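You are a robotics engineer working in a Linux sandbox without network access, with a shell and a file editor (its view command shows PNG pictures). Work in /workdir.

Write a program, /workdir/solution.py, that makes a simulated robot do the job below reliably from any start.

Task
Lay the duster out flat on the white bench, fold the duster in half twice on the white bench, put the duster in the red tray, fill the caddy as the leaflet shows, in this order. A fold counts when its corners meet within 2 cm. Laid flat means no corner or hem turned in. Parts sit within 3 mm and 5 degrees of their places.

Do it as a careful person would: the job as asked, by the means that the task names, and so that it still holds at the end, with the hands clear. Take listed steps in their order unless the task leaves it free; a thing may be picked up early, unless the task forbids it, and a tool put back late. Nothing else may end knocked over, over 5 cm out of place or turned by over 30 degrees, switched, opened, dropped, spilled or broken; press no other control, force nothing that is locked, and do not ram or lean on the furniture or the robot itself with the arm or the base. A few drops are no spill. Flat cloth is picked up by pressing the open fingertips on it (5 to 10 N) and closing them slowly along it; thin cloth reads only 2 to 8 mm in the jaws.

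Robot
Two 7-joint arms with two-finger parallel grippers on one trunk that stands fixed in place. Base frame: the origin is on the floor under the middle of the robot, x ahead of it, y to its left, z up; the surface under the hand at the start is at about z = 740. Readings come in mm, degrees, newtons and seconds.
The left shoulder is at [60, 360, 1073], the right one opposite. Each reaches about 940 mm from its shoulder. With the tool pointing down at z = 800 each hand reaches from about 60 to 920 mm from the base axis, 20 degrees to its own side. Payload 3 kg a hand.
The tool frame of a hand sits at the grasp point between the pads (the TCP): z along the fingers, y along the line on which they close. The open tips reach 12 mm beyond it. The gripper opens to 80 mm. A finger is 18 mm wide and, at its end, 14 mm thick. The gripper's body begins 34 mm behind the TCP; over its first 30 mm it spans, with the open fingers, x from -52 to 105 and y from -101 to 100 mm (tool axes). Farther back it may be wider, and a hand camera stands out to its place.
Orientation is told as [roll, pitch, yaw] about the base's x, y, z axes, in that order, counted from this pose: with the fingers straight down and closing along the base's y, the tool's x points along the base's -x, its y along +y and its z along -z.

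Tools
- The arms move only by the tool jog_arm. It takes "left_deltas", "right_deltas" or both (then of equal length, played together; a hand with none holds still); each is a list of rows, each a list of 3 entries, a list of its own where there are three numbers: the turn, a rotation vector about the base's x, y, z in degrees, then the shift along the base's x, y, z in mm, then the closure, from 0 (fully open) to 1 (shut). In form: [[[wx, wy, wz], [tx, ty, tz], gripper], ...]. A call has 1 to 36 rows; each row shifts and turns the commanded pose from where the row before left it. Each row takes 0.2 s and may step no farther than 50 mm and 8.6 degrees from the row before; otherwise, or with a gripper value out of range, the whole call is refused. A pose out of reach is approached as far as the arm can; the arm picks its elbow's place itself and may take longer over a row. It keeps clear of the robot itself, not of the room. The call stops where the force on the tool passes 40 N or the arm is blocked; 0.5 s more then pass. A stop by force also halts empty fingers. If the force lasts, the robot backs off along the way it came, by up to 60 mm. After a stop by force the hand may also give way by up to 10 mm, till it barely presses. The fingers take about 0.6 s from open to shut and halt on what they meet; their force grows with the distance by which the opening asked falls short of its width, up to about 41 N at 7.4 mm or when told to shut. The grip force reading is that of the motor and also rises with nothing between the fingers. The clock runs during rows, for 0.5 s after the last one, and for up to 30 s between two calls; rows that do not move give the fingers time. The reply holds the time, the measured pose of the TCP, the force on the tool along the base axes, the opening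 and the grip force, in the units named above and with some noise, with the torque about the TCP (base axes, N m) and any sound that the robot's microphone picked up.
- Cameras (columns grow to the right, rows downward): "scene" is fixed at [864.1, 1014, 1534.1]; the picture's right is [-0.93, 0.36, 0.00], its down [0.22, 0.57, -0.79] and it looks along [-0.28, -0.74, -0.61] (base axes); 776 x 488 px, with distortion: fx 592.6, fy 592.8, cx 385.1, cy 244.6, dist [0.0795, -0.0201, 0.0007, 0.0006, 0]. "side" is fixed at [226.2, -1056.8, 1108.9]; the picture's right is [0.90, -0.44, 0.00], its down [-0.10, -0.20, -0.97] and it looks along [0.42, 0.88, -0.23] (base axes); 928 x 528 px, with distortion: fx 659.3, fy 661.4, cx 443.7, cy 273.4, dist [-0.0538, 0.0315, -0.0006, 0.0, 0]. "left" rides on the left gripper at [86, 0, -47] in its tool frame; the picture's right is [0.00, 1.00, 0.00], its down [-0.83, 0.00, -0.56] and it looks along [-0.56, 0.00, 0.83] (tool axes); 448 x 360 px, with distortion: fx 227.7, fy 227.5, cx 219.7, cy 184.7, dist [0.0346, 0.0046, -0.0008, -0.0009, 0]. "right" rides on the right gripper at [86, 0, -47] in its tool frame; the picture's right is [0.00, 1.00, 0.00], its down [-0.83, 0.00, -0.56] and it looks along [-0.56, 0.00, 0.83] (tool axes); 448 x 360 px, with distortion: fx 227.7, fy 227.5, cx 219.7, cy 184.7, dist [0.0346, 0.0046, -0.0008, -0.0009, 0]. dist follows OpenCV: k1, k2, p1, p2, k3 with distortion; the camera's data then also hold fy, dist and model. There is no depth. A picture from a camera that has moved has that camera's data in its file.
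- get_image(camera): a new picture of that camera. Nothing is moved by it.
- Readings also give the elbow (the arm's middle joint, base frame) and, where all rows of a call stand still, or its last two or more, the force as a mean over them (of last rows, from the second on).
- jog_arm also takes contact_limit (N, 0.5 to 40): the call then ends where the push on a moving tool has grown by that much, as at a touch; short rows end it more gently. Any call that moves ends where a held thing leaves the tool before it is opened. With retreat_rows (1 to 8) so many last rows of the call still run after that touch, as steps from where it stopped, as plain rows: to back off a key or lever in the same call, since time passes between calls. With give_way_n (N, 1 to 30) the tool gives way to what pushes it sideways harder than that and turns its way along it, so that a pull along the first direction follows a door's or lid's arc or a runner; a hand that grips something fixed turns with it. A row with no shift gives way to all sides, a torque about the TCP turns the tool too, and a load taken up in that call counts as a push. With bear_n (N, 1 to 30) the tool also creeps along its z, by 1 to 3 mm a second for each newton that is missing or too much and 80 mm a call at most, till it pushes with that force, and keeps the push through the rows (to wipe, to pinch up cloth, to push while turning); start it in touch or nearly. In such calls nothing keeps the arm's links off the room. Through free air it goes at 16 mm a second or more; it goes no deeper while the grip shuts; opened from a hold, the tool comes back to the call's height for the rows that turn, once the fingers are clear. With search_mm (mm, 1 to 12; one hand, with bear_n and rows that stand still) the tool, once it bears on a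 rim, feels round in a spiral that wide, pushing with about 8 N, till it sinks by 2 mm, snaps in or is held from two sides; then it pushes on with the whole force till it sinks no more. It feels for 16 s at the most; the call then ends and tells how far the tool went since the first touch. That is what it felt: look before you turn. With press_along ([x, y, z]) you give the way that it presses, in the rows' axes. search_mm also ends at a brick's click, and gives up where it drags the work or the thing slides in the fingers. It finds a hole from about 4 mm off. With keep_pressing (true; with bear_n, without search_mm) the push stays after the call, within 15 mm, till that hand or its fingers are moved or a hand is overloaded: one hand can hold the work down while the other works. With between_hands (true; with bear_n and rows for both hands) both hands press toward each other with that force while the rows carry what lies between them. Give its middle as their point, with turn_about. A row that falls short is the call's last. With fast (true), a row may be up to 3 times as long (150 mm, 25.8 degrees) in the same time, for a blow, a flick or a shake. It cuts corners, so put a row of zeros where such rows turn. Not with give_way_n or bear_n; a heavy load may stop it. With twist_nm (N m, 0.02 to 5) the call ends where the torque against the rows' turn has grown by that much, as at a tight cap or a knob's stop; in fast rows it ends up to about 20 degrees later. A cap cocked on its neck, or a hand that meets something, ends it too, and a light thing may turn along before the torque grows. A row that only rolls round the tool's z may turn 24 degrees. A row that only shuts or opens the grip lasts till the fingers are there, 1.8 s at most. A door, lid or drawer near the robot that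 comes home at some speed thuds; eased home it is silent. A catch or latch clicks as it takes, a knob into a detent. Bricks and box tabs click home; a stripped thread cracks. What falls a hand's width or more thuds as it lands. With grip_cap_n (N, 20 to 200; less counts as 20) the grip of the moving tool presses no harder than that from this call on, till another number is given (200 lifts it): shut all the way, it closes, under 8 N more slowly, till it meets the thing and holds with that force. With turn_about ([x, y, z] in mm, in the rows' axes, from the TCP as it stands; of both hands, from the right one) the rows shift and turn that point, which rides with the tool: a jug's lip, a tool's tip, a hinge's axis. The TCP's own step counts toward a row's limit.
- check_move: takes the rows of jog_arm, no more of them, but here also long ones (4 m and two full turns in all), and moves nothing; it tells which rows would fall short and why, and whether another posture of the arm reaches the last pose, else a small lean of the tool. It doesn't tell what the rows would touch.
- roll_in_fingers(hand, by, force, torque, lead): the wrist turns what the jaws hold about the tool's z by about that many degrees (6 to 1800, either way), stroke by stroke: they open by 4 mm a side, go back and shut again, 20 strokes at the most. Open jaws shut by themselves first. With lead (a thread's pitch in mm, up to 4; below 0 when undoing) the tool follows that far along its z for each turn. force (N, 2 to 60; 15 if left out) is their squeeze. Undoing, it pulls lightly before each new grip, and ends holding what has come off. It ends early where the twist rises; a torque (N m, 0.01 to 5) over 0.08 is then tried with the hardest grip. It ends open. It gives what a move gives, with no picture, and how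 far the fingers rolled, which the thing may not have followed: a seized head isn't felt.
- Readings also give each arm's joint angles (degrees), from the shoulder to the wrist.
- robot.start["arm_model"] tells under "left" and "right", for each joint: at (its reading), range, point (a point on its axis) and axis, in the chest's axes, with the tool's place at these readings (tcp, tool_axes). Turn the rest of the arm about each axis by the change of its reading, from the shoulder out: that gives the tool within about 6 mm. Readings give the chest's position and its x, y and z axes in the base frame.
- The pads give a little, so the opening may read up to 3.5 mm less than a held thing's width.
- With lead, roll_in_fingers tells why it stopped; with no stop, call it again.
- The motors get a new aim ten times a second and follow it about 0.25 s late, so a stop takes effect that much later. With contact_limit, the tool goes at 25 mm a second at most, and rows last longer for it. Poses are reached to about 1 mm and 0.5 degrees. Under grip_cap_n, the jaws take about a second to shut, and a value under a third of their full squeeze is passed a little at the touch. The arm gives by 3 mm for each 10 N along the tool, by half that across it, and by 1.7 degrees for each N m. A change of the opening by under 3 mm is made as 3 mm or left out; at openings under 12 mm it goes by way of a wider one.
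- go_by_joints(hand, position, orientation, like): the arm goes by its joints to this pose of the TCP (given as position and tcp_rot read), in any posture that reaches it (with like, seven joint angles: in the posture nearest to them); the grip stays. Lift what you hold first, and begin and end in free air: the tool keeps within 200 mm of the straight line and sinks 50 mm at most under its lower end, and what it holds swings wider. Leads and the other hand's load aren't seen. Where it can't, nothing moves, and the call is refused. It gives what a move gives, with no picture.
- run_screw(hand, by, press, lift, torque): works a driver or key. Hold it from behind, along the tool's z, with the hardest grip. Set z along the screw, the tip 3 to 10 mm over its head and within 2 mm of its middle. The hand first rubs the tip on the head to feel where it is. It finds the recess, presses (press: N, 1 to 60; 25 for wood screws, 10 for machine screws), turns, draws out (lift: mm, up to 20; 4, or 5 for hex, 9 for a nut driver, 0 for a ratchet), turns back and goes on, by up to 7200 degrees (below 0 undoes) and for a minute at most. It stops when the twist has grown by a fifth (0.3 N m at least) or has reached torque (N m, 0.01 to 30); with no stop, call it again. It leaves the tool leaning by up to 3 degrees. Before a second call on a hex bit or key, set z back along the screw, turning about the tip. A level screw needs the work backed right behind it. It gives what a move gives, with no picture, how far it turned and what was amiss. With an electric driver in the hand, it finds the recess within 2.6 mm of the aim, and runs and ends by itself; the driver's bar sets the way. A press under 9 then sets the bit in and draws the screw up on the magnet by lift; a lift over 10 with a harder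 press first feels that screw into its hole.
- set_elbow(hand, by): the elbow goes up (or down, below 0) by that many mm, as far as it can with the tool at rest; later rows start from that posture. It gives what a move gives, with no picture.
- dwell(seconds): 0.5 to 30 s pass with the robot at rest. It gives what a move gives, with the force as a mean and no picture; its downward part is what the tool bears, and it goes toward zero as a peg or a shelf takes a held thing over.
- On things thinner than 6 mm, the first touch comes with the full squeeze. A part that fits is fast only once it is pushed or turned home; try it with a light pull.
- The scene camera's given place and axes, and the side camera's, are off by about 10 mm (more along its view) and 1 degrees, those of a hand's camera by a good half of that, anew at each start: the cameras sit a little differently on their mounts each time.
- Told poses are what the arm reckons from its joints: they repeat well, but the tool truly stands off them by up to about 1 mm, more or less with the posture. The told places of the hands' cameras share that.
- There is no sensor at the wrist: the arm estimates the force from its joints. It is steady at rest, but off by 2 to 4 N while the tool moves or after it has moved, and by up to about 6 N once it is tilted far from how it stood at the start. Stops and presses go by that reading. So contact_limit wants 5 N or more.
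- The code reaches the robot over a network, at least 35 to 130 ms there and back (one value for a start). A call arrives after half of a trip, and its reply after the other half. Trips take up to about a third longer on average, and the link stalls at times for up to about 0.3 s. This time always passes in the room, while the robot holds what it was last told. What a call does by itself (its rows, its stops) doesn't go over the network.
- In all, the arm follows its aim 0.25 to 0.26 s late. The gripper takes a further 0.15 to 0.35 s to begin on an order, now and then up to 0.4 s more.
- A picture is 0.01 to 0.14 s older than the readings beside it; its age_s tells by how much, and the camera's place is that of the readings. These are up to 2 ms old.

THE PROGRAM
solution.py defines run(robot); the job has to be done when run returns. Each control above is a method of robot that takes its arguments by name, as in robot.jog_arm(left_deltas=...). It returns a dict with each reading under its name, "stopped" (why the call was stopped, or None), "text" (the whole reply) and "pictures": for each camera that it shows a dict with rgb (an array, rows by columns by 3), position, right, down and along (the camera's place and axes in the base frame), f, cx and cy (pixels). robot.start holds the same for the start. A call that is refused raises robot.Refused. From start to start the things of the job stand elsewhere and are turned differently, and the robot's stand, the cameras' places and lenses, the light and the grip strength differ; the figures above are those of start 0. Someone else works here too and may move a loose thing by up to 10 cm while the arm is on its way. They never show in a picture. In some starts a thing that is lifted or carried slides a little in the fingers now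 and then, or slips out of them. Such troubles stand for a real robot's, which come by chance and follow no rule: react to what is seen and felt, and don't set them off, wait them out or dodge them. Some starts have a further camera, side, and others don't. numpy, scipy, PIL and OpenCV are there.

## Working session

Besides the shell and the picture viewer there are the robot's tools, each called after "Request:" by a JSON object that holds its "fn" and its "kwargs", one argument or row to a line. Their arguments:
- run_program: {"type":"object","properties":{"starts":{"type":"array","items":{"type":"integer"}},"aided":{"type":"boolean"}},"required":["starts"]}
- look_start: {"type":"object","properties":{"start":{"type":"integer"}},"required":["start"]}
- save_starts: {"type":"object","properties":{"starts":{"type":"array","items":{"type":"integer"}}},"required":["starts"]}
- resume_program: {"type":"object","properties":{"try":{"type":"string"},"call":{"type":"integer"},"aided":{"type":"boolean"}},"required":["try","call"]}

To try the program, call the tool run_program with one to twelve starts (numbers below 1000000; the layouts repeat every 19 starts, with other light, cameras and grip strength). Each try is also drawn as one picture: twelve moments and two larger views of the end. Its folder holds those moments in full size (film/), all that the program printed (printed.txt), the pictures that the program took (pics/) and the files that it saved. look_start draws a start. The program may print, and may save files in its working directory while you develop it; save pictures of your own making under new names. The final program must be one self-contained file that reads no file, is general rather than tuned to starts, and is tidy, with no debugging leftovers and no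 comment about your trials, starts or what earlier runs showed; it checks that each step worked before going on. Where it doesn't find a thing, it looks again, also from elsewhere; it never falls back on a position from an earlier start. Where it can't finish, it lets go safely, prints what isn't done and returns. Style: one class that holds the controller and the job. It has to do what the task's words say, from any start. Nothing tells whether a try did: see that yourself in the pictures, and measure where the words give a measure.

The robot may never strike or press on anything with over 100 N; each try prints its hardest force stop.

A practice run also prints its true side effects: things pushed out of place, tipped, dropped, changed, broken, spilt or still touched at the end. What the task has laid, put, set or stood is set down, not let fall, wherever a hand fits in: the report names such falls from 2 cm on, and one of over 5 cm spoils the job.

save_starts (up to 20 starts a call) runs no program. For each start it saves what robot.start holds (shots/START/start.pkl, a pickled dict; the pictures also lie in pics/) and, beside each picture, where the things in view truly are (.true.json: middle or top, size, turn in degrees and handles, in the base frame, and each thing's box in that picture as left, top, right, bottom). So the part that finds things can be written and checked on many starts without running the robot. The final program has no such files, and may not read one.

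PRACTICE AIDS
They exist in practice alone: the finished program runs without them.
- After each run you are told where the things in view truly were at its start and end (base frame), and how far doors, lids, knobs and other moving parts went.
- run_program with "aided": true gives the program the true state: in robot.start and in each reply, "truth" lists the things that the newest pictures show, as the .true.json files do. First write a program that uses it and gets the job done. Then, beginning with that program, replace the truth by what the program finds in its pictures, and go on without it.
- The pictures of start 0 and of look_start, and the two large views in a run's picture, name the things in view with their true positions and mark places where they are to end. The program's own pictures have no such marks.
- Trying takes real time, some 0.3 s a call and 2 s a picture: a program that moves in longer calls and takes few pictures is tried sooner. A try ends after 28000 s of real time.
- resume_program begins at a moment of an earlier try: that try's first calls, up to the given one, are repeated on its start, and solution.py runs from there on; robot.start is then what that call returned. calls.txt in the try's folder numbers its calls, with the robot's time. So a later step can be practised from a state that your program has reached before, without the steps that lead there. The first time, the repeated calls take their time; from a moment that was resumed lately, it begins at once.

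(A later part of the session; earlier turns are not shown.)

```bash
cd /workdir && sed -n 420,540p src/f_cloth.py && cat src/h_main.py src/e_shape.py
```

```text
                self.creases(outline, VIEWS[folds][1] + level) < (9999, 250, 200 + 50 * level)[folds])

    def smooth_corners(self, box, depths):
        for k, depth in depths.items():
            self.smooth(box[k], unit(box[k] - box[k - 1]) + unit(box[k] - box[k - 3]), depth)

    def flatten(self, near):
        """Looks at the duster and, if it lies about flat, smooths and squares it; returns its outline and, if it is flat, its corners."""
        outline, box, dents = self.examine(near, 0)
        worst = math.inf
        for rounds in range(3):
            if box is None:
                return outline, None
            rough = {k: np.clip(2 * dent + 28, 48, 78) for k, dent in enumerate(dents) if dent > 6 + 3 * rounds and rounds < 2}
            if dents.max() > max(13, worst - 2):
                break
            worst = dents.max()
            self.smooth_corners(box, rough)
            if not rough and not (abs(self.shear(box)) > 7 and worst < 13 and self.square_up(box)):
                break
            outline, box, dents = self.examine(box.mean(0), 0)
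        return outline, box if box is not None and self.neat(outline, box, 0) else None

    def dress(self, near, folds, way):
        """Smooths the folded duster's corners that lie toward `way`; returns its outline and, if it lies well, its corners."""
        outline, box, _ = self.examine(near, folds)
        if box is not None:
            self.smooth_corners(box, dict.fromkeys(np.argsort(box @ way)[folds - 3:], 66))
            outline, box, _ = self.examine(box.mean(0), folds)
        return outline, box if box is not None and self.neat(outline, box, folds) else None

    def turn_half(self, outline, box):
        """Slides the halved duster round to where both hands can fold it again, its hems to the left; returns its outline and corners."""
        roomy = np.array([(1, -1, 0), (1, 1, 0), (-1, 1, 0), (-1, -1, 0)]) * (SIDE / 2 + 6, SIDE / 4 + 6, 0)
        goals = [self.zone + (x, SIDE / 4 + y, 0) for x in (0, -15) for y in (0, -25, 20, -50)]
        for goal in goals:
            if goal is goals[-1] or self.fold_plan(goal + roomy, 1):
                self.slew(self.side_first(box, -self.open_side), goal, 0, 360)
                self.open_side = ACROSS
                outline, box, _ = self.examine(goal, 1)
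                if box is None or self.fold_plan(box, 1):
                    break
        return outline, box

    def fold_twice(self, outline, box):
        """Folds the flat duster twice, checking each fold; returns its last outline and, if all went well, its corners."""
        for folds in (0, 1):
            for _ in range(4):
                plan = box is not None and self.fold_plan(box, folds)
                if not plan:
                    return outline, None
                self.draws, self.widest = 0, 0.0
                if self.fold(folds, *plan):
                    break
                outline, box = self.dress(box.mean(0), 1, AHEAD) if folds else self.flatten(box.mean(0))
            else:
                return outline, None
            self.open_side = folds * ACROSS - AHEAD
            outline, box = self.dress(box.mean(0) - SIDE / 4 * AHEAD, folds + 1, self.open_side)
            if box is not None and not folds:
                outline, box = self.turn_half(outline, box)
        return outline, box

    def fold_duster(self, near):
        """Works the duster open and folds it, over and over, until it lies well folded; returns its corners."""
        self.draws, self.widest, self.last_hold, self.open_side = 0, 0.0, None, None
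        while self.now['time'] < TIME_FOR_DUSTER:
            outline, box = self.flatten(near)
            if box is not None:
                self.fumbles = self.bite = 0
                outline, box = self.fold_twice(outline, box)
                self.fumbles = self.bite = 0
            if box is not None:
                return box
            near = self.open_up(outline)
        raise GiveUp('the duster could not be laid flat and folded')

    def draw_in(self, packet):
        """Draws the packet by its closed corner over the tray's corner and into the tray; tells whether the hand took hold."""
        tip = packet[np.argmin(packet @ self.open_side)]
        outward = unit(tip - packet.mean(0))
        place = tip - outward * (20 + self.bite) + 2 * UP
        turn = facing(self.out_for('right', place, outward))
        self.note('draw_in', tip.round())
        if not self.pinch({'right': (place, turn, -outward * 25)}, push=12):
            return False
        tray = self.things['tray'][1]
        way = ray(tray[2] - 42)
        end, turn = at(tray, 0) + ray(tray[2] - 45) * 78, spin(wrap(tray[2] - 39 - heading(outward)) * UP) @ turn
        self.move({'right': [(at(self.place('right') + outward * 25, 850),)] +
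                            [(at(end - way * back, z), turn) for back, z in ((265, 850), (125, 850), (35, 798), (0, 774))]}, 20)
        self.let_go({'right': way * 8}, 36)
        return True

    def stow(self, packet):
        """Brings the tray and the packet corner to corner and lays the packet in it; tells whether it lies there well folded."""
        spot = np.array([self.zone[0] + 160, self.parking[1], 0])
        start = spot + (150 + SIDE / 4) * (ACROSS - AHEAD)
        self.slew(packet, start, 0, 90)
        self.slide_tray(spot)
        for _ in range(4):
            packet = self.examine(start, 2)[1]
            if packet is None or self.draw_in(packet):
                break
        for nudges in range(3):
            tray = self.see_tray()[0]
            outline, packet, _ = self.examine(tray, 2, FLOOR)
            reach = np.abs((outline - at(tray, 0)) @ spin(tray[2] * UP)).max()
            self.note('in tray', round(reach))
            if packet is None or reach > 160:
                return False
            if reach < 114 or nudges == 2:
                return reach < 123 and self.neat(outline, packet, 2, FLOOR)
            self.slew(packet, at(tray, 0), tray[2], 90, FLOOR)

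    # ---------------------------------------------------------------- the job

    def plan_bench(self):
        """Chooses where the tray waits, and the zone in which both hands reach all over the flat duster."""
        self.parking = np.array([min(self.near_edge + BENCH_DEPTH - 123, 955), self.right_edge + 147, 0])
        x = min(max(self.near_edge + 185, 520), self.parking[0] - 326)
        in_reach = SHOULDER['left'][1] - math.sqrt(776 ** 2 - (x + SIDE / 2 - 4 - SHOULDER['left'][0]) ** 2) - SIDE / 2 - 23
        self.zone = np.array([x, max(min(self.skins('tray', 'leaflet')[:, 1].min() - 285, -220), self.right_edge + 330, in_reach), 0])
        self.note('zone', self.zone.round(), 'parking', self.parking.round())

    def put_duster_away(self, heap):
        """Clears room on the bench, then flattens, folds and stows the duster."""
        self.plan_bench()
        self.move({'right': REST['right']})
        self.clear_zone(heap)
        self.move({'left': [self.risen('left', 950), REST['left']]})
        near = heap.mean(0)
        for _ in range(8):
            for _ in range(4):
                if self.tray_home is None or gap(self.things['tray'][1], self.parking) < 40:
                    break
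                outline = self.see_duster(near)
                if np.abs(outline - at(self.things['tray'][1], 0)).max(1).min() > 130:
                    break
                self.draw_out(outline, None)
            self.slide_tray(self.parking)
            if self.stow(self.fold_duster(near)):
                return
            near = self.zone
        raise GiveUp('the duster is not folded and in the tray')

    def stand_clear(self):
        """Sets down whatever a hand still holds and takes both hands up and away."""
        for hand in HANDS:
            if self.holds(hand):
                self.move({hand: (at(self.place(hand), TOUCH + 10),)}, 5, contact_limit=6)
                self.jaws({hand: min(80, self.width(hand) + 30)})
            self.move({hand: self.risen(hand, 980)})
        self.move({h: REST[h] + (0.0,) for h in HANDS})

    def work(self):
        steps = ['lay the duster flat, fold it twice and put it in the tray', 'fill the caddy']
        try:
            heap = self.survey()
            try:
                self.put_duster_away(heap)
                steps.pop(0)
            finally:
                if self.tray_home is not None:
                    self.stand_clear()
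                    self.slide_tray(self.tray_home)
            self.fill_caddy()
            print('The job is done.')
        except (GiveUp, self.robot.Refused) as reason:
            print('Not done: %s (%s).' % ('; '.join(steps), reason))
        self.stand_clear()

    # ---------------------------------------------------------------- the duster's shape

    def see_duster(self, near, distance=470.0, height=2.0):
        """Looks down on the duster, from elsewhere too if it isn't at `near`, and returns its outline."""
        for hand in HANDS:
            self.unwind(hand)
        others = [np.array([self.near_edge + x, y, 0]) for x, y in ((200, -300), (250, -20), (350, -400), (250, -150))]
        for tries in range(7):
            poses = {'left': REST['left'], 'right': self.aim(at(near, BENCH), -AHEAD, distance)}
            self.move({h: [self.risen(h, 900), poses[h] + (0.0,)] for h in HANDS}, rest=1, fast=True)
            self.view = self.picture('right')
            outline = self.patch(self.view, self.yellow, height)
            if outline is None:
                near, distance = others[tries % len(others)], 520.0
                continue
            low, high = outline.min(0), outline.max(0)
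            if tries > 3 or (max(near[0] - low[0], high[0] - near[0]) < 0.52 * distance and gap((low + high) / 2, near) < 130):
                return outline
            near, distance = np.clip((low + high) / 2, (420, -520, 0), (720, 40, 0)), max(distance, high[0] - low[0] + 40)
        raise GiveUp('the duster was not found on the bench')

    def close_up(self, hand, point, along, inward):
        """The spots, counted along and inward from a point, at which the hand's own camera sees the duster."""
        view, marks = self.picture(hand), np.arange(-24, 30, 0.5)
        grid = np.stack(np.meshgrid(marks, marks), -1)
        pixels = self.project(view, at(point, BENCH + 1) + grid @ np.array([along, inward])).astype(np.float32)
        return grid[cv2.remap(self.yellow(view, 0.075), pixels, None, cv2.INTER_LINEAR) > 0.5]

    def hem_offset(self, hand, point, inward):
        """How far inward of `point` the duster's edge lies under the hovering hand."""
        spots = self.close_up(hand, point, np.cross(UP, inward), inward)
        return np.median([spots[spots[:, 0] == along, 1].min(initial=30) for along in range(-6, 7)])

    def corner_near(self, hand, point, along, inward):
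        """The tip of the corner that lies about at `point`, or that point if none shows there."""
        spots = self.close_up(hand, point, along, inward)
        tip = spots[np.argmin(spots.sum(1))] if len(spots) else STILL[:2]
        return point + tip @ np.array([along, inward]) * (np.abs(tip).max() < 23)

    @staticmethod
    def spread(outline):
        """The share of the duster's full area that an outline covers."""
        return cv2.contourArea(outline[:, :2].astype(np.float32)) / SIDE ** 2

    @staticmethod
    def depth_in(outline, point):
        return cv2.pointPolygonTest(outline[:, :2].astype(np.float32), (float(point[0]), float(point[1])), True)

    @staticmethod
    def straight(outline, index, way, limit, slack):
        """How far the outline runs straight from a point, in which direction and through where."""
        points = outline[(index + way * np.arange(3, int(limit / 2) + 1)) % len(outline)]
        count = 12
        while count < len(points):
            along = unit(points[count] - points[0])
            if np.abs(np.cross(points[:count] - points[0], along)[:, 2]).max() > slack:
                break
            count += 1
        count = max(12, count - 3)
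        along = np.linalg.svd(points[:count] - points[:count].mean(0), full_matrices=False)[2][0]
        return 2.0 * (count + 2), along * np.sign(along @ (points[count - 1] - points[0])), points[:count].mean(0)

    def corners(self, outline):
        """The outline's pointed places, each with its two edges."""
        back, on = np.roll(outline, 12, 0) - outline, np.roll(outline, -12, 0) - outline
        opening = np.degrees(np.arctan2(np.cross(on, back)[:, 2], (on * back).sum(1))) % 360
        found = []
        for index in np.flatnonzero(opening < 135):
            if opening[index] > opening[(index + np.arange(-10, 11)) % len(outline)].min():
                continue
            (run0, edge0, mean0), (run1, edge1, mean1) = (self.straight(outline, index, way, 110, 5) for way in (-1, 1))
            angle = (heading(edge0) - heading(edge1)) % 360
            tip = outline[index]
            if 30 < angle < 140:
                cross = mean0 + edge0 * np.cross(mean1 - mean0, edge1)[2] / np.cross(edge0, edge1)[2]
                tip = cross if gap(cross, tip) < 9 else tip
            found.append({'index': index, 'tip': tip, 'back': edge0, 'on': edge1, 'angle': angle, 'run': min(run0, run1),
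                          'blunt': gap(tip, outline[index])})
        return found

    @staticmethod
    def frame(outline):
        """The four corners, a long side first, of the quadrangle that an outline follows; None if it follows none."""
        box = np.column_stack([cv2.boxPoints(cv2.minAreaRect(outline[:, :2].astype(np.float32))), np.zeros(4)])
        box = box if np.cross(box[1] - box[0], box[2] - box[1])[2] > 0 else box[::-1]
        for _ in range(2):
            lines = []
            for a, b in zip(box, np.roll(box, -1, 0)):
                run, off = (outline - a) @ unit(b - a), np.cross(unit(b - a), outline - a)[:, 2]
                points = outline[(run > 12) & (run < gap(a, b) - 12) & (np.abs(off) < 25)]
                if len(points) < 20:
                    return None
                lines.append((points.mean(0), np.linalg.svd(points - points.mean(0), full_matrices=False)[2][0]))
            box = np.array([m + e * np.cross(n - m, f)[2] / np.cross(e, f)[2] for (m, e), (n, f) in zip(lines[-1:] + lines[:-1], lines)])
        return box if gap(box[0], box[1]) > gap(box[1], box[2]) else np.roll(box, 1, 0)

    def flaws(self, outline, box, folds):
        """By how much each side of the box is too long, and by how much the outline misses each of its corners."""
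        off = np.abs([self.depth_in(box, point) for point in outline])
        apart = np.linalg.norm(outline[:, None] - box, axis=2)
        dents = np.array([max(apart[:, k].min(), off[apart.argmin(1) == k].max(initial=0)) for k in range(4)])
        return np.linalg.norm(box - np.roll(box, -1, 0), axis=1) - SIZES[folds] * 2, dents

    def creases(self, outline, height):
        """The area of dark lines, cast by turned hems and loose layers, well inside the outline in the latest picture."""
        low, size = outline.min(0)[:2], np.ptp(outline, axis=0).astype(int) + 1
        x, y = np.meshgrid(low[0] + np.arange(size[0]), low[1] + np.arange(size[1]))
        pixels = self.project(self.view, np.stack([x, y, np.full_like(x, BENCH + height)], -1)).astype(np.float32)
        light = np.log(cv2.remap(self.view['soft'][..., :2].sum(2), pixels, None, cv2.INTER_LINEAR, borderMode=cv2.BORDER_REPLICATE))
        inside = cv2.fillPoly(np.zeros(light.shape, np.uint8), [np.rint(outline[:, :2] - low).astype(np.int32)], 1)
        depth = cv2.distanceTransform(np.pad(inside, 1), cv2.DIST_L2, 3)[1:-1, 1:-1]
        weight = (depth > 4).astype(np.float32)
        fine, coarse = (cv2.GaussianBlur(light * weight, (0, 0), s) / (cv2.GaussianBlur(weight, (0, 0), s) + 1e-6) for s in (1.5, 7))
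        return int(np.sum((fine - coarse < -0.045) & (depth > 11)))
```

```bash
cd /workdir && cat src/c_see.py && cat dev.py e27.py mk.sh
```

```text
    # ---------------------------------------------------------------- cameras

    def picture(self, camera):
        shot = self.robot.get_image(camera=camera)['pictures'][camera]
        view = {'camera': camera, 'rgb': np.asarray(shot['rgb']), 'place': np.array(shot['position'], float),
                'axes': np.column_stack([shot['right'], shot['down'], shot['along']]),
                'focal': np.array([shot['f'], shot.get('fy', shot['f'])]), 'centre': np.array([shot['cx'], shot['cy']]),
                'dist': np.array(shot.get('dist', np.zeros(5)), float)}
        return self.toned(view)

    def toned(self, view):
        """Adds each pixel's tone against the bench, whose shading is fitted as a smooth field."""
        soft = cv2.GaussianBlur(view['rgb'].astype(np.float32), (0, 0), 0.7) + 4
        rows, columns = np.indices(soft.shape[:2])
        x, y = columns / soft.shape[1] - 0.5, rows / soft.shape[0] - 0.5
        terms = np.stack([np.ones_like(x), x, y, x * x, x * y, y * y], -1)
        u, v = columns[:CLEAR_ROWS:6, ::6].ravel(), rows[:CLEAR_ROWS:6, ::6].ravel()
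        ground, light, basis = self.on_level(view, np.column_stack([u, v]), BENCH), np.log(soft[v, u]), terms[v, u]
        grey = np.ptp(light, axis=1) < 0.3
        likely = grey & (ground[:, 0] > 250) & (ground[:, 0] < 950) & (np.abs(ground[:, 1]) < 620)
        likely = likely if likely.sum() > 50 else np.ones_like(grey)
        keep = likely & (light.mean(1) > np.percentile(light[likely].mean(1), 75) - 0.25)
        for _ in range(3):
            field = np.linalg.solve(basis[keep].T @ basis[keep] + np.diag([1e-6] + [0.3] * 5), basis[keep].T @ light[keep])
            keep = likely & (np.abs(light - basis @ field).max(1) < 0.15)
        red, green, blue = np.moveaxis(soft / np.exp(terms @ field), -1, 0)
        total = red + green + blue
        tones = np.stack([np.log(total / 3), (red - green) / total, ((red + green) / 2 - blue) / total], -1)
        return dict(view, soft=soft, tones=tones.astype(np.float32))

    def lens(self, view, mount=None):
        """The camera's place and axes, corrected by what is known of its mount."""
        mount = self.mount[view['camera']] if mount is None else mount
        return view['place'] + view['axes'] @ mount[:3], view['axes'] @ spin(mount[3:])

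    def project(self, view, points, mount=None):
        place, axes = self.lens(view, mount)
        local = (np.asarray(points, float) - place) @ axes
        depth = np.maximum(local[..., 2], 1e-3)
        x, y = np.clip(local[..., 0] / depth, -3, 3), np.clip(local[..., 1] / depth, -3, 3)
        k1, k2, p1, p2, k3 = view['dist']
        r2 = np.minimum(x * x + y * y, 2.5)
        radial = 1 + r2 * (k1 + r2 * (k2 + r2 * k3))
        return np.stack([x * radial + 2 * p1 * x * y + p2 * (r2 + 2 * x * x),
                         y * radial + p1 * (r2 + 2 * y * y) + 2 * p2 * x * y], -1) * view['focal'] + view['centre']

    def on_level(self, view, pixels, z):
        """Where the lines of sight through these pixels meet the level z."""
        (fx, fy), (cx, cy) = view['focal'], view['centre']
        flat = cv2.undistortPoints(np.asarray(pixels, float).reshape(-1, 1, 2), np.array([[fx, 0, cx], [0, fy, cy], [0, 0, 1]]), view['dist'])
        place, axes = self.lens(view)
        lines = np.column_stack([flat[:, 0], np.ones(len(flat))]) @ axes.T
        return place + lines * ((z - place[2]) / np.minimum(lines[:, 2], -1e-3))[:, None]

    def tones_at(self, view, points):
        """The tones seen at these points, and which of them lie in the picture clear of the fingers."""
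        u, v = np.moveaxis(np.rint(self.project(view, points)).astype(int), -1, 0)
        seen = (u >= 0) & (u < view['rgb'].shape[1]) & (v >= 0) & (v < CLEAR_ROWS)
        return view['tones'][v * seen, u * seen], seen

    @staticmethod
    def aim(target, out, distance, slant=0.0):
        """The hand pose whose camera sees `target` clear of the fingers, from `slant` degrees toward `out`."""
        turn = facing(out, slant - 24)
        toward = spin(slant * np.cross(UP, unit(at(out, 0)))) @ UP
        return target + toward * distance - turn @ CAMERA, turn

    # ---------------------------------------------------------------- finding things

    @staticmethod
    def yellow(view, least=0.17):
        """For each pixel, the share of it that is duster."""
        red, green, blue = np.moveaxis(cv2.GaussianBlur(view['rgb'].astype(np.float32), (0, 0), 0.8), -1, 0)
        chroma = np.minimum(red, green) - blue
        sure = (chroma > least * (red + green + blue + 35)) & (green > 0.68 * red) & (green < 1.15 * red)
        sure = cv2.erode(sure.astype(np.uint8), np.ones((3, 3), np.uint8)).astype(np.float32)
        weight = cv2.blur(sure, (9, 9))
        level = cv2.blur(chroma * sure, (9, 9)) / np.maximum(weight, 1e-4)
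        return np.where(weight > 0.02, np.maximum(np.clip(chroma / np.maximum(level, 1), 0, 1), sure), 0).astype(np.float32)

    @staticmethod
    def red(view):
        return view['tones'][..., 1] * 2.5

    def patch(self, view, colour, height):
        """The outline of the largest patch of a colour on the bench, counter-clockwise with a point every 2 mm."""
        fine = cv2.resize(colour(view), None, fx=3, fy=3, interpolation=cv2.INTER_CUBIC)
        best, most, (low, high) = None, 7000.0, self.bench_area(0)
        for contour in cv2.findContours((fine > 0.5).astype(np.uint8), cv2.RETR_EXTERNAL, cv2.CHAIN_APPROX_NONE)[0]:
            if len(contour) > 200:
                points = self.on_level(view, (contour[:, 0] - 1.0) / 3, BENCH + height)[:, :2]
                size = cv2.contourArea(points.astype(np.float32))
                if size > most and np.all((low < points.mean(0)) & (points.mean(0) < high)):
                    best, most = points, size
        return None if best is None else evenly(np.mean([np.roll(best, k, 0) for k in range(-3, 4)], 0), 2.0)

    def likeness(self, views, marks, poses):
        """How well the marks match the pictures at each of these poses, from 0 to 1."""
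        cos, sin = np.cos(np.radians(poses[:, 2:])), np.sin(np.radians(poses[:, 2:]))
        points, normals = (np.stack([cos * m[:, 0] - sin * m[:, 1], sin * m[:, 0] + cos * m[:, 1], 0 * cos + m[:, 2]], -1) for m in (marks, marks[:, 3:]))
        points += np.column_stack([poses[:, :2], np.full(len(poses), BENCH)])[:, None]
        colour = np.hypot(marks[:, 7], marks[:, 8])
        spread = np.column_stack([0.07 + 0.28 * np.abs(marks[:, 6]) + colour, 0.016 + 0.27 * np.abs(marks[:, 7:9])])
        weight = np.maximum(marks[:, 9], 0) * (1 + 30 * colour)
        total, cover = 0.0, 0.15 * len(views)
        for view in views:
            tones, seen = self.tones_at(view, points)
            match = np.exp(-0.5 * (((tones - marks[:, 6:9]) / spread) ** 2).sum(-1)) * seen
            front = (normals * unit(self.lens(view)[0] - points)).sum(-1)
            own = weight * np.maximum(front - 0.15, 0)
            ring = (marks[:, 9] < 0) & (front < 0.15)
            share = (own * seen).sum(1) / (own.sum(1) + 1e-9)
            total = total + (own * match).sum(1) / (own.sum(1) + 1e-9) - 0.8 * share * (ring * match).sum(1) / (ring.sum(1) + 1e-9)
            cover = cover + share
        return total / cover

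    def search(self, views, thing, low, high, step, taken=None):
        """The best pose of a thing in a region, away from the points `taken`, with its likeness."""
        cells = np.stack(np.meshgrid(np.arange(low[0], high[0], step), np.arange(low[1], high[1], step), [thing['yaws'][len(thing['yaws']) // 2]]), -1).reshape(-1, 3)
        if taken is not None:
            cells = cells[cKDTree(taken[:, :2]).query(cells[:, :2], distance_upper_bound=20)[0] > 16]
        if not len(cells):
            return np.r_[low[:2], 0], 0.0
        cells = cells[np.argsort(-self.likeness(views, thing['key'], cells))[:250 if step < 10 else 700]]
        poses = np.array([(x, y, yaw) for x, y, _ in cells for yaw in thing['yaws']], float)
        turning = len(thing['yaws']) > 1
        moves = np.array([(x, y, yaw) for x in (-step, 0, step) for y in (-step, 0, step) for yaw in ((-12, 0, 12) if turning else (0,))])
        for scale in (0.5, 0.3, 0.15):
            poses = (poses[np.argsort(-self.likeness(views, thing['marks'], poses))[:6], None] + moves * scale).reshape(-1, 3)
        scores = self.likeness(views, thing['marks'], poses)
        return poses[np.argmax(scores)], scores.max()

    def edges(self, view, thing, pose, reach):
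        """Points on the thing's rim as seen, their outward directions, and the brightness steps found next to them."""
        hull = thing['hull']
        pixels = self.project(view, posed(hull, pose))
        ring = cv2.convexHull(pixels.astype(np.float32), returnPoints=False)[:, 0]
        points, normals = [], []
        for a, b in zip(ring, np.roll(ring, -1)):
            step = pixels[b] - pixels[a]
            count = int(np.clip(np.linalg.norm(step) / 3, 1, 60))
            trim = 0.06 if count > 4 else 0.0
            points += [hull[a] + (hull[b] - hull[a]) * (trim + (1 - 2 * trim) * (k + 0.5) / count) for k in range(count)]
            normals += [unit([step[1], -step[0]])] * count
        points, normals = np.array(points), np.array(normals)
        spots = self.project(view, posed(points, pose))
        offsets = np.arange(-reach - 1, reach + 1.1, 0.5)
        probes = (spots[:, None] + normals[:, None] * offsets[:, None]).astype(np.float32)
        colours = cv2.remap(view['soft'], probes[..., 0], probes[..., 1], cv2.INTER_LINEAR)
        slope = (colours[:, 4:] - colours[:, :-4]).sum(2)
        marks = thing['marks'][thing['marks'][:, 9] > 0]
        if marks[0, 6] > 0:
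            slope *= np.where(points[:, 2] > thing['height'] - 1, -1, 1)[:, None] if thing['upright'] else 1
        peak = np.clip(np.argmax(slope * np.exp(-(offsets[2:-2] / reach) ** 2 / 2), 1), 1, slope.shape[1] - 2)
        before, top, after = (slope[np.arange(len(peak)), peak + k] for k in (-1, 0, 1))
        shift = offsets[2 + peak] + 0.25 * np.clip((after - before) / np.maximum(2 * top - before - after, 1e-3), -2, 2)
        keep = (top > 22) & (spots > 3).all(1) & (spots[:, 0] < view['rgb'].shape[1] - 4) & (spots[:, 1] < CLEAR_ROWS + 8)
        return points[keep], normals[keep], (spots + normals * shift[:, None])[keep]

    @staticmethod
    def pads(views):
        """The middles of the two open finger pads, which are dark in all of a hand's pictures."""
        light = np.max([view['soft'][CLEAR_ROWS - 15:].sum(2) for view in views], 0)
        dark = cv2.morphologyEx((light < 0.45 * np.median(light)).astype(np.uint8), cv2.MORPH_OPEN, np.ones((5, 5), np.uint8))
        _, _, stats, middles = cv2.connectedComponentsWithStats(dark)
        largest = 1 + np.argsort(-stats[1:, cv2.CC_STAT_AREA])[:2]
        return sorted((middles[largest] + (0, CLEAR_ROWS - 15)).tolist())

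    def settle(self, views, thing, pose, reaches=(5, 3, 2), hand=None):
        """Fits the thing's rim to the pictures, and a hand's camera mount with it; also tells each view's agreement."""
        values = np.r_[pose, 0.0, self.mount[hand] if hand else []]
        pads = self.pads(views) if hand else []
        for reach in reaches:
            found = [self.edges(view, thing, values[:3], reach) for view in views]

            def misfits(x):
                return [((self.project(view, posed(points, x), x[4:] if hand else None) - steps) * normals).sum(1) + x[3]
                        for view, (points, normals, steps) in zip(views, found)]

            def misfit(x):
                own = [] if len(pads) < 2 else [self.project(views[0], views[0]['place'] + PADS @ views[0]['axes'].T, x[4:]) - pads] * 30
                return np.concatenate(misfits(x) + [np.ravel(own) / 4, (x[:3] - pose) * 0.01, x[3:4] * 2, x[4:] * np.array([0.04] * 3 + [0.5] * 3)[:len(x) - 4]])

            values = least_squares(misfit, values, loss='cauchy', f_scale=reach / 5).x
            if hand:
                self.mount[hand] = values[4:]
        return values[:3], np.array([np.mean(np.abs(m) < 0.8) if len(m) > 8 else np.nan for m in misfits(values)])

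    def label_side(self, views, pose):
        """The caddy's pose, turned about as when last seen or, at first, so that its dark empty pockets lie where they should."""
        if 'caddy' in self.things:
            return pose + (0, 0, 180 * (abs(wrap(pose[2] - self.things['caddy'][1][2])) > 90))
        rims = np.array([at(POCKETS[name], RIM) + ray(a) * PARTS[name]['girth'] * 0.42
                         for name in PARTS if PARTS[name]['round'] for a in range(0, 360, 20)])

        def lightness(candidate):
            return np.mean(np.concatenate([tones[seen, 0] for tones, seen in (self.tones_at(v, posed(rims, candidate)) for v in views)]))

        return min((pose, pose + [0, 0, 180]), key=lightness)

    def bench_edge(self, views, start, way):
        """How far the bench's top reaches from `start` along `way`."""
        runs = np.arange(0.0, 500.0, 4.0)
        points = at(start, BENCH) + runs[:, None, None] * way + np.linspace(-110, 110, 12)[:, None] * np.cross(UP, way)
        dark, count = 0, 0
        for view in views:
            tones, seen = self.tones_at(view, points)
            dark = dark + (seen & (tones[..., 0] < -0.4) & (np.abs(tones[..., 2]) < 0.06) & (tones[..., 1] < 0.06)).sum(1)
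            count = count + seen.sum(1)
        ends = np.flatnonzero((dark > 0.55 * count) | (count == 0))
        return runs[ends[0] if len(ends) else -1] - 10



import time, pickle, json, traceback
class TimeUp(Exception): pass
class Spy:
    def __init__(s, robot): s.r = robot; s.start = robot.start; s.Refused = robot.Refused; s.truth = {}; s.n = 0; s.take(robot.start); s.t0 = time.time(); s.limit = 1e9
    def take(s, rep):
        for t in rep.get('truth', []) or []: s.truth[t['name'] + ('_top' if 'top' in t else '')] = t
        return rep
    def __getattr__(s, k):
        def f(**kw):
            if time.time() - s.t0 > s.limit: raise TimeUp()
            s.n += 1
            return s.take(getattr(s.r, k)(**kw))
        return f
class Dev(Job):

    def adopt(j):
        j.robot.get_image(camera='scene'); T = j.T
        B = T['white bench_top']['top']; j.near_edge, j.right_edge = B[0] - 340, B[1] - 590
        j.things['tray'] = TRAY, np.array([min(j.near_edge + 557, 955), j.right_edge + 147, 0]); j.things['caddy'] = CADDY, j.true('caddy')
        j.tray_home = np.array([B[0] - 150, B[1] - 325, 0])
        for k in PARTS:
            if j.true(k) is not None: j.things[k] = UPRIGHT[k], j.true(k)
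        key = min(MOUNTS, key=lambda m: gap(m[0], j.true('caddy')))
        j.mount = {h: np.array(m) for h, m in zip(HANDS, key[1:])}
        j.parking = j.things['tray'][1].copy()
        j.zone = np.array([min(max(j.near_edge + 185, 520), min(j.near_edge + 557, 955) - 318), np.clip(j.skins('tray')[:, 1].min() - 285, j.right_edge + 330, -220), 0])
    last = None
    def laid(self, kind, ends): pass
    def __init__(self, robot):
        self.t0 = time.time(); self.shots = []
        super().__init__(Spy(robot)); self.T = self.robot.truth
        self.rng = np.random.default_rng(int(self.place('left').sum() * 10 + self.place('right').sum() * 7))
    def note(self, *a):
        if a:
            with open('log.txt', 'a') as f: print('[%3d %5.1f|%4.0f]' % (self.robot.n, self.now['time'], time.time() - self.t0), *a, file=f)
    def picture(self, cam):
        w = super().picture(cam); v = {k: x for k, x in w.items() if k not in ('soft', 'tones')}
        v['truth'] = json.loads(json.dumps(self.T)); v['n'] = self.robot.n; v['mount'] = self.mount[cam].copy()
        v['last'] = self.last; v['tcp'] = self.place(cam); v['turn'] = self.turn(cam); v['width'] = self.width(cam)
        with open('views.pkl', 'ab') as f: pickle.dump(v, f)
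        return w
    def true(self, name):
        for k, t in self.T.items():
            if k.split()[-1] == name: return np.r_[t['centre'][:2], t.get('yaw', 0)]
    def probe(self, a=None, b=None, c=None):
        if not self.T: return ''
        if isinstance(a, str) and a == 'pocket': return 'pocket err %s' % (posed(at(POCKETS[b], 0), c) - posed(at(POCKETS[b], 0), self.true('caddy')))[:2].round(1)
        if isinstance(a, str) and a == 'hem':
            q = np.array(self.T['duster']['own_corners'], float); q = q[np.argsort(np.linalg.norm((q - b)[:, :2], axis=1))[:2]]
            return 'eff %s' % [((at(b, 0) - at(p, 0)) @ np.column_stack([np.cross(UP, c), c])).round(1).tolist() for p in q if gap(p, b) < 70]
        if isinstance(a, str):
            if self.true(a) is None: return ''
            e = b - self.true(a); e[2] = wrap(e[2], 90 if a == 'tray' else 180); return 'err %s' % e.round(1)
        c = np.array(self.T['duster']['own_corners'], float)
        if a is None: return 'spread %.0f %s' % (max(np.linalg.norm(p - q) for p in c for q in c), (c - c.mean(0)).round().astype(int).tolist())
        k = np.argsort(c @ a); c = c[k]
        return [((p - q if p[2] > q[2] else q - p) @ np.column_stack([np.cross(a, UP), a, UP])).round().tolist() for p, q in (c[:2], c[2:])]
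    def see_duster(self, *a, **k):
        o = super().see_duster(*a, **k); d = self.T.get('duster')
        if d: self.note('TRUE', np.array(d['own_corners'], int).tolist(), 'top', d['top_z'], 'open', d['lies_open'])
        self.vary()
        return o
    def vary(self): pass
    def survey(self):
        heap = super().survey()
        if self.T:
            B = self.T['white bench_top']['top']
            self.note('SURVEY edges', round(self.near_edge - B[0] + 340), round(self.right_edge - B[1] + 590), {k: (p - self.true(k))[:2].round(1).tolist() for k, (_, p) in self.things.items() if k != 'leaflet' and self.true(k) is not None})
        return heap
def guarded(j, limit, f):
    j.robot.limit = limit
    try: f()
    except (GiveUp, TimeUp) as e: j.note('END', repr(e))
    except Exception: j.note('CRASH', traceback.format_exc())
    else: j.note('END ok')

class Exp(Dev):
    def corners_now(j):
        return np.array(j.T['duster']['own_corners'], float)
    def error(j, folds):
        c = j.corners_now()[:, :2]; d = np.linalg.norm(c[:, None] - c, axis=2)
        return d.max() if folds == 2 else (d + 999 * np.eye(4)).min(1).max()
    def laid(j, kind, start):
        if kind in ('pinched', 'placed') and j.T:
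            j.last = kind
            j.picture('right')
            j.last = None
            j.note('STAGE', kind, j.corners_now().astype(int).tolist(), [j.place(h).round().astype(int).tolist() for h in HANDS], [j.width(h) for h in HANDS])
    def layer_left(j, *a):
        j.last = 'layer'
        r = super().layer_left(*a)
        j.last = None
        if j.T: j.note('LAYER', r, j.corners_now().astype(int).tolist(), j.place('left').round().tolist())
        return r
    def neat(j, outline, box, folds, level=0.0):
        seen = super().neat(outline, box, folds, level)
        if folds and j.T:
            e = j.error(folds); j.note('VERDICT', folds, level, seen, 'true %.0f' % e, 'fumbles', j.fumbles, j.corners_now().astype(int).tolist())
        return seen
def run(robot):
    j = Exp(robot)
    guarded(j, 4000, j.work)
#!/bin/sh
cat src/[a-h]_*.py > core.py; cat core.py mounts_dev.py dev.py "$1" > solution.py; python3 -m py_compile solution.py
```

```bash
cd /workdir && cat k4.py && cat k6.py && ls runs | sed 's/_start.*//' | uniq -c | tail -22
```

```text
import re,glob,numpy as np
for r in ('048','049'):
  for d in sorted(glob.glob('runs/%s_*'%r)):
    L=open(d+'/log.txt').read().split('\n'); last=None
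    for i,l in enumerate(L):
        if '] TRUE' in l: last=np.array(eval(re.search(r'TRUE (\[\[.*\]\])',l)[1]),float)
        if 'FOLDING 1' in l:
            k=np.argsort(-last[:,0])[:2]; k=k[np.argsort(last[k,2])]; w=None; eff=''; after=None; st=''; pr=''
            for m in L[i+1:i+22]:
                if 'hem left' in m: eff=re.search(r'eff (.*)',m)[1]
                if '] press' in m and w is None: pr=re.findall(r'\((\d+\.\d)',m)
                if '] pinched' in m and w is None: w=re.findall(r': ([\d.]+)',m)+re.findall(r'dip (\S+)',m)
                if 'STAGE pinched' in m: st=(np.array(eval(re.search(r'(\[\[.*?\]\])',m[20:])[1]))[k]-last[k]).astype(int).tolist()
                if '] TRUE' in m: after=np.array(eval(re.search(r'TRUE (\[\[.*\]\])',m)[1]),float); break
            if w and after is not None:
                print(d[14:],l[5:10],w,pr,'low->high',(last[k[1]]-last[k[0]]).astype(int).tolist(),'z',int(last[k[0],2]),'|',st or 'moved %s'%(after[k]-last[k]).astype(int).tolist(),eff)
import re,glob,numpy as np,sys
R=sys.argv[1]; F=sys.argv[2]
def arr(s): return np.array(eval(s),float)
rows=[]
for d in sorted(glob.glob('runs/%s_*'%R)):
    L=open(d+'/log.txt').read().split('\n'); last=None
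    for i,l in enumerate(L):
        if '] TRUE' in l: last=arr(re.search(r'TRUE (\[\[.*\]\])',l)[1])
        if 'FOLDING '+F in l:
            S={}; tr=[]; eff=[]; dip=''
            for m in L[i+1:i+70]:
                if 'FOLDING' in m or '] DO' in m or 'slew' in m or 'draw_out' in m: break
                if '] hem' in m: eff.append(re.search(r'eff (.*)',m)[1])
                if '] pinched' in m: dip=m.split()[-1]
                x=re.search(r'STAGE (\w+) (\[\[.*?\]\]) (\[\[.*?\]\]) (\[.*\])',m)
                if x: S[x[1]]=[arr(x[k]) for k in (2,3,4)]
                if '] TRUE' in m: tr.append(arr(re.search(r'TRUE (\[\[.*\]\])',m)[1]))
            if 'placed' not in S or len(tr)<2: continue
            far=np.argsort(-last[:,0])[:2]; near=np.argsort(last[:,0])[:2]
            far=far[np.argsort(-last[far,1])]; near=near[np.argsort(-last[near,1])]
            c,H,w=S['placed']; s='%s %4s d%s'%(d[14:],l[5:9],dip[0])
            for h in (0,1) if F=='0' else (0,):
                f,n=far[h],near[h]; I=lambda v:'%3d,%3d'%tuple(np.round(v[:2]))
                if F=='0': s+=' || in %4.1f w%.1f drag %s aim %s held %s rel %s z%2d end %s z%2d'%(eval(eff[h])[0][1],w[h],I(c[n]-last[n]),I(H[h]-c[n]),I(c[f]-H[h]),I(tr[0][f]-tr[0][n]),tr[0][f,2]-741,I(tr[1][f]-tr[1][n]),tr[1][f,2]-741)
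                else: s+=' %s w%s drag %s aim %s held %s rel %s end %s'%(eff[0],w,I((c[near]-last[near]).mean(0)),I(H[0]-c[near].mean(0)),[I(c[k]-H[0]) for k in far],[I(tr[0][k]-tr[0][near].mean(0)) for k in np.r_[far,near[0]]],[I(tr[1][k]-tr[1][near].mean(0)) for k in np.r_[far,near[0]]])
            print(s.replace("'",''))
      1 029
      1 030
      1 031
      1 032
      1 033
      1 034
      1 035
      1 036
      1 037
      1 038
      1 039
      1 040
      1 041
      1 042
      1 043
      1 044
      1 045
      1 046
      1 047
     12 048
     12 049
     12 050
```

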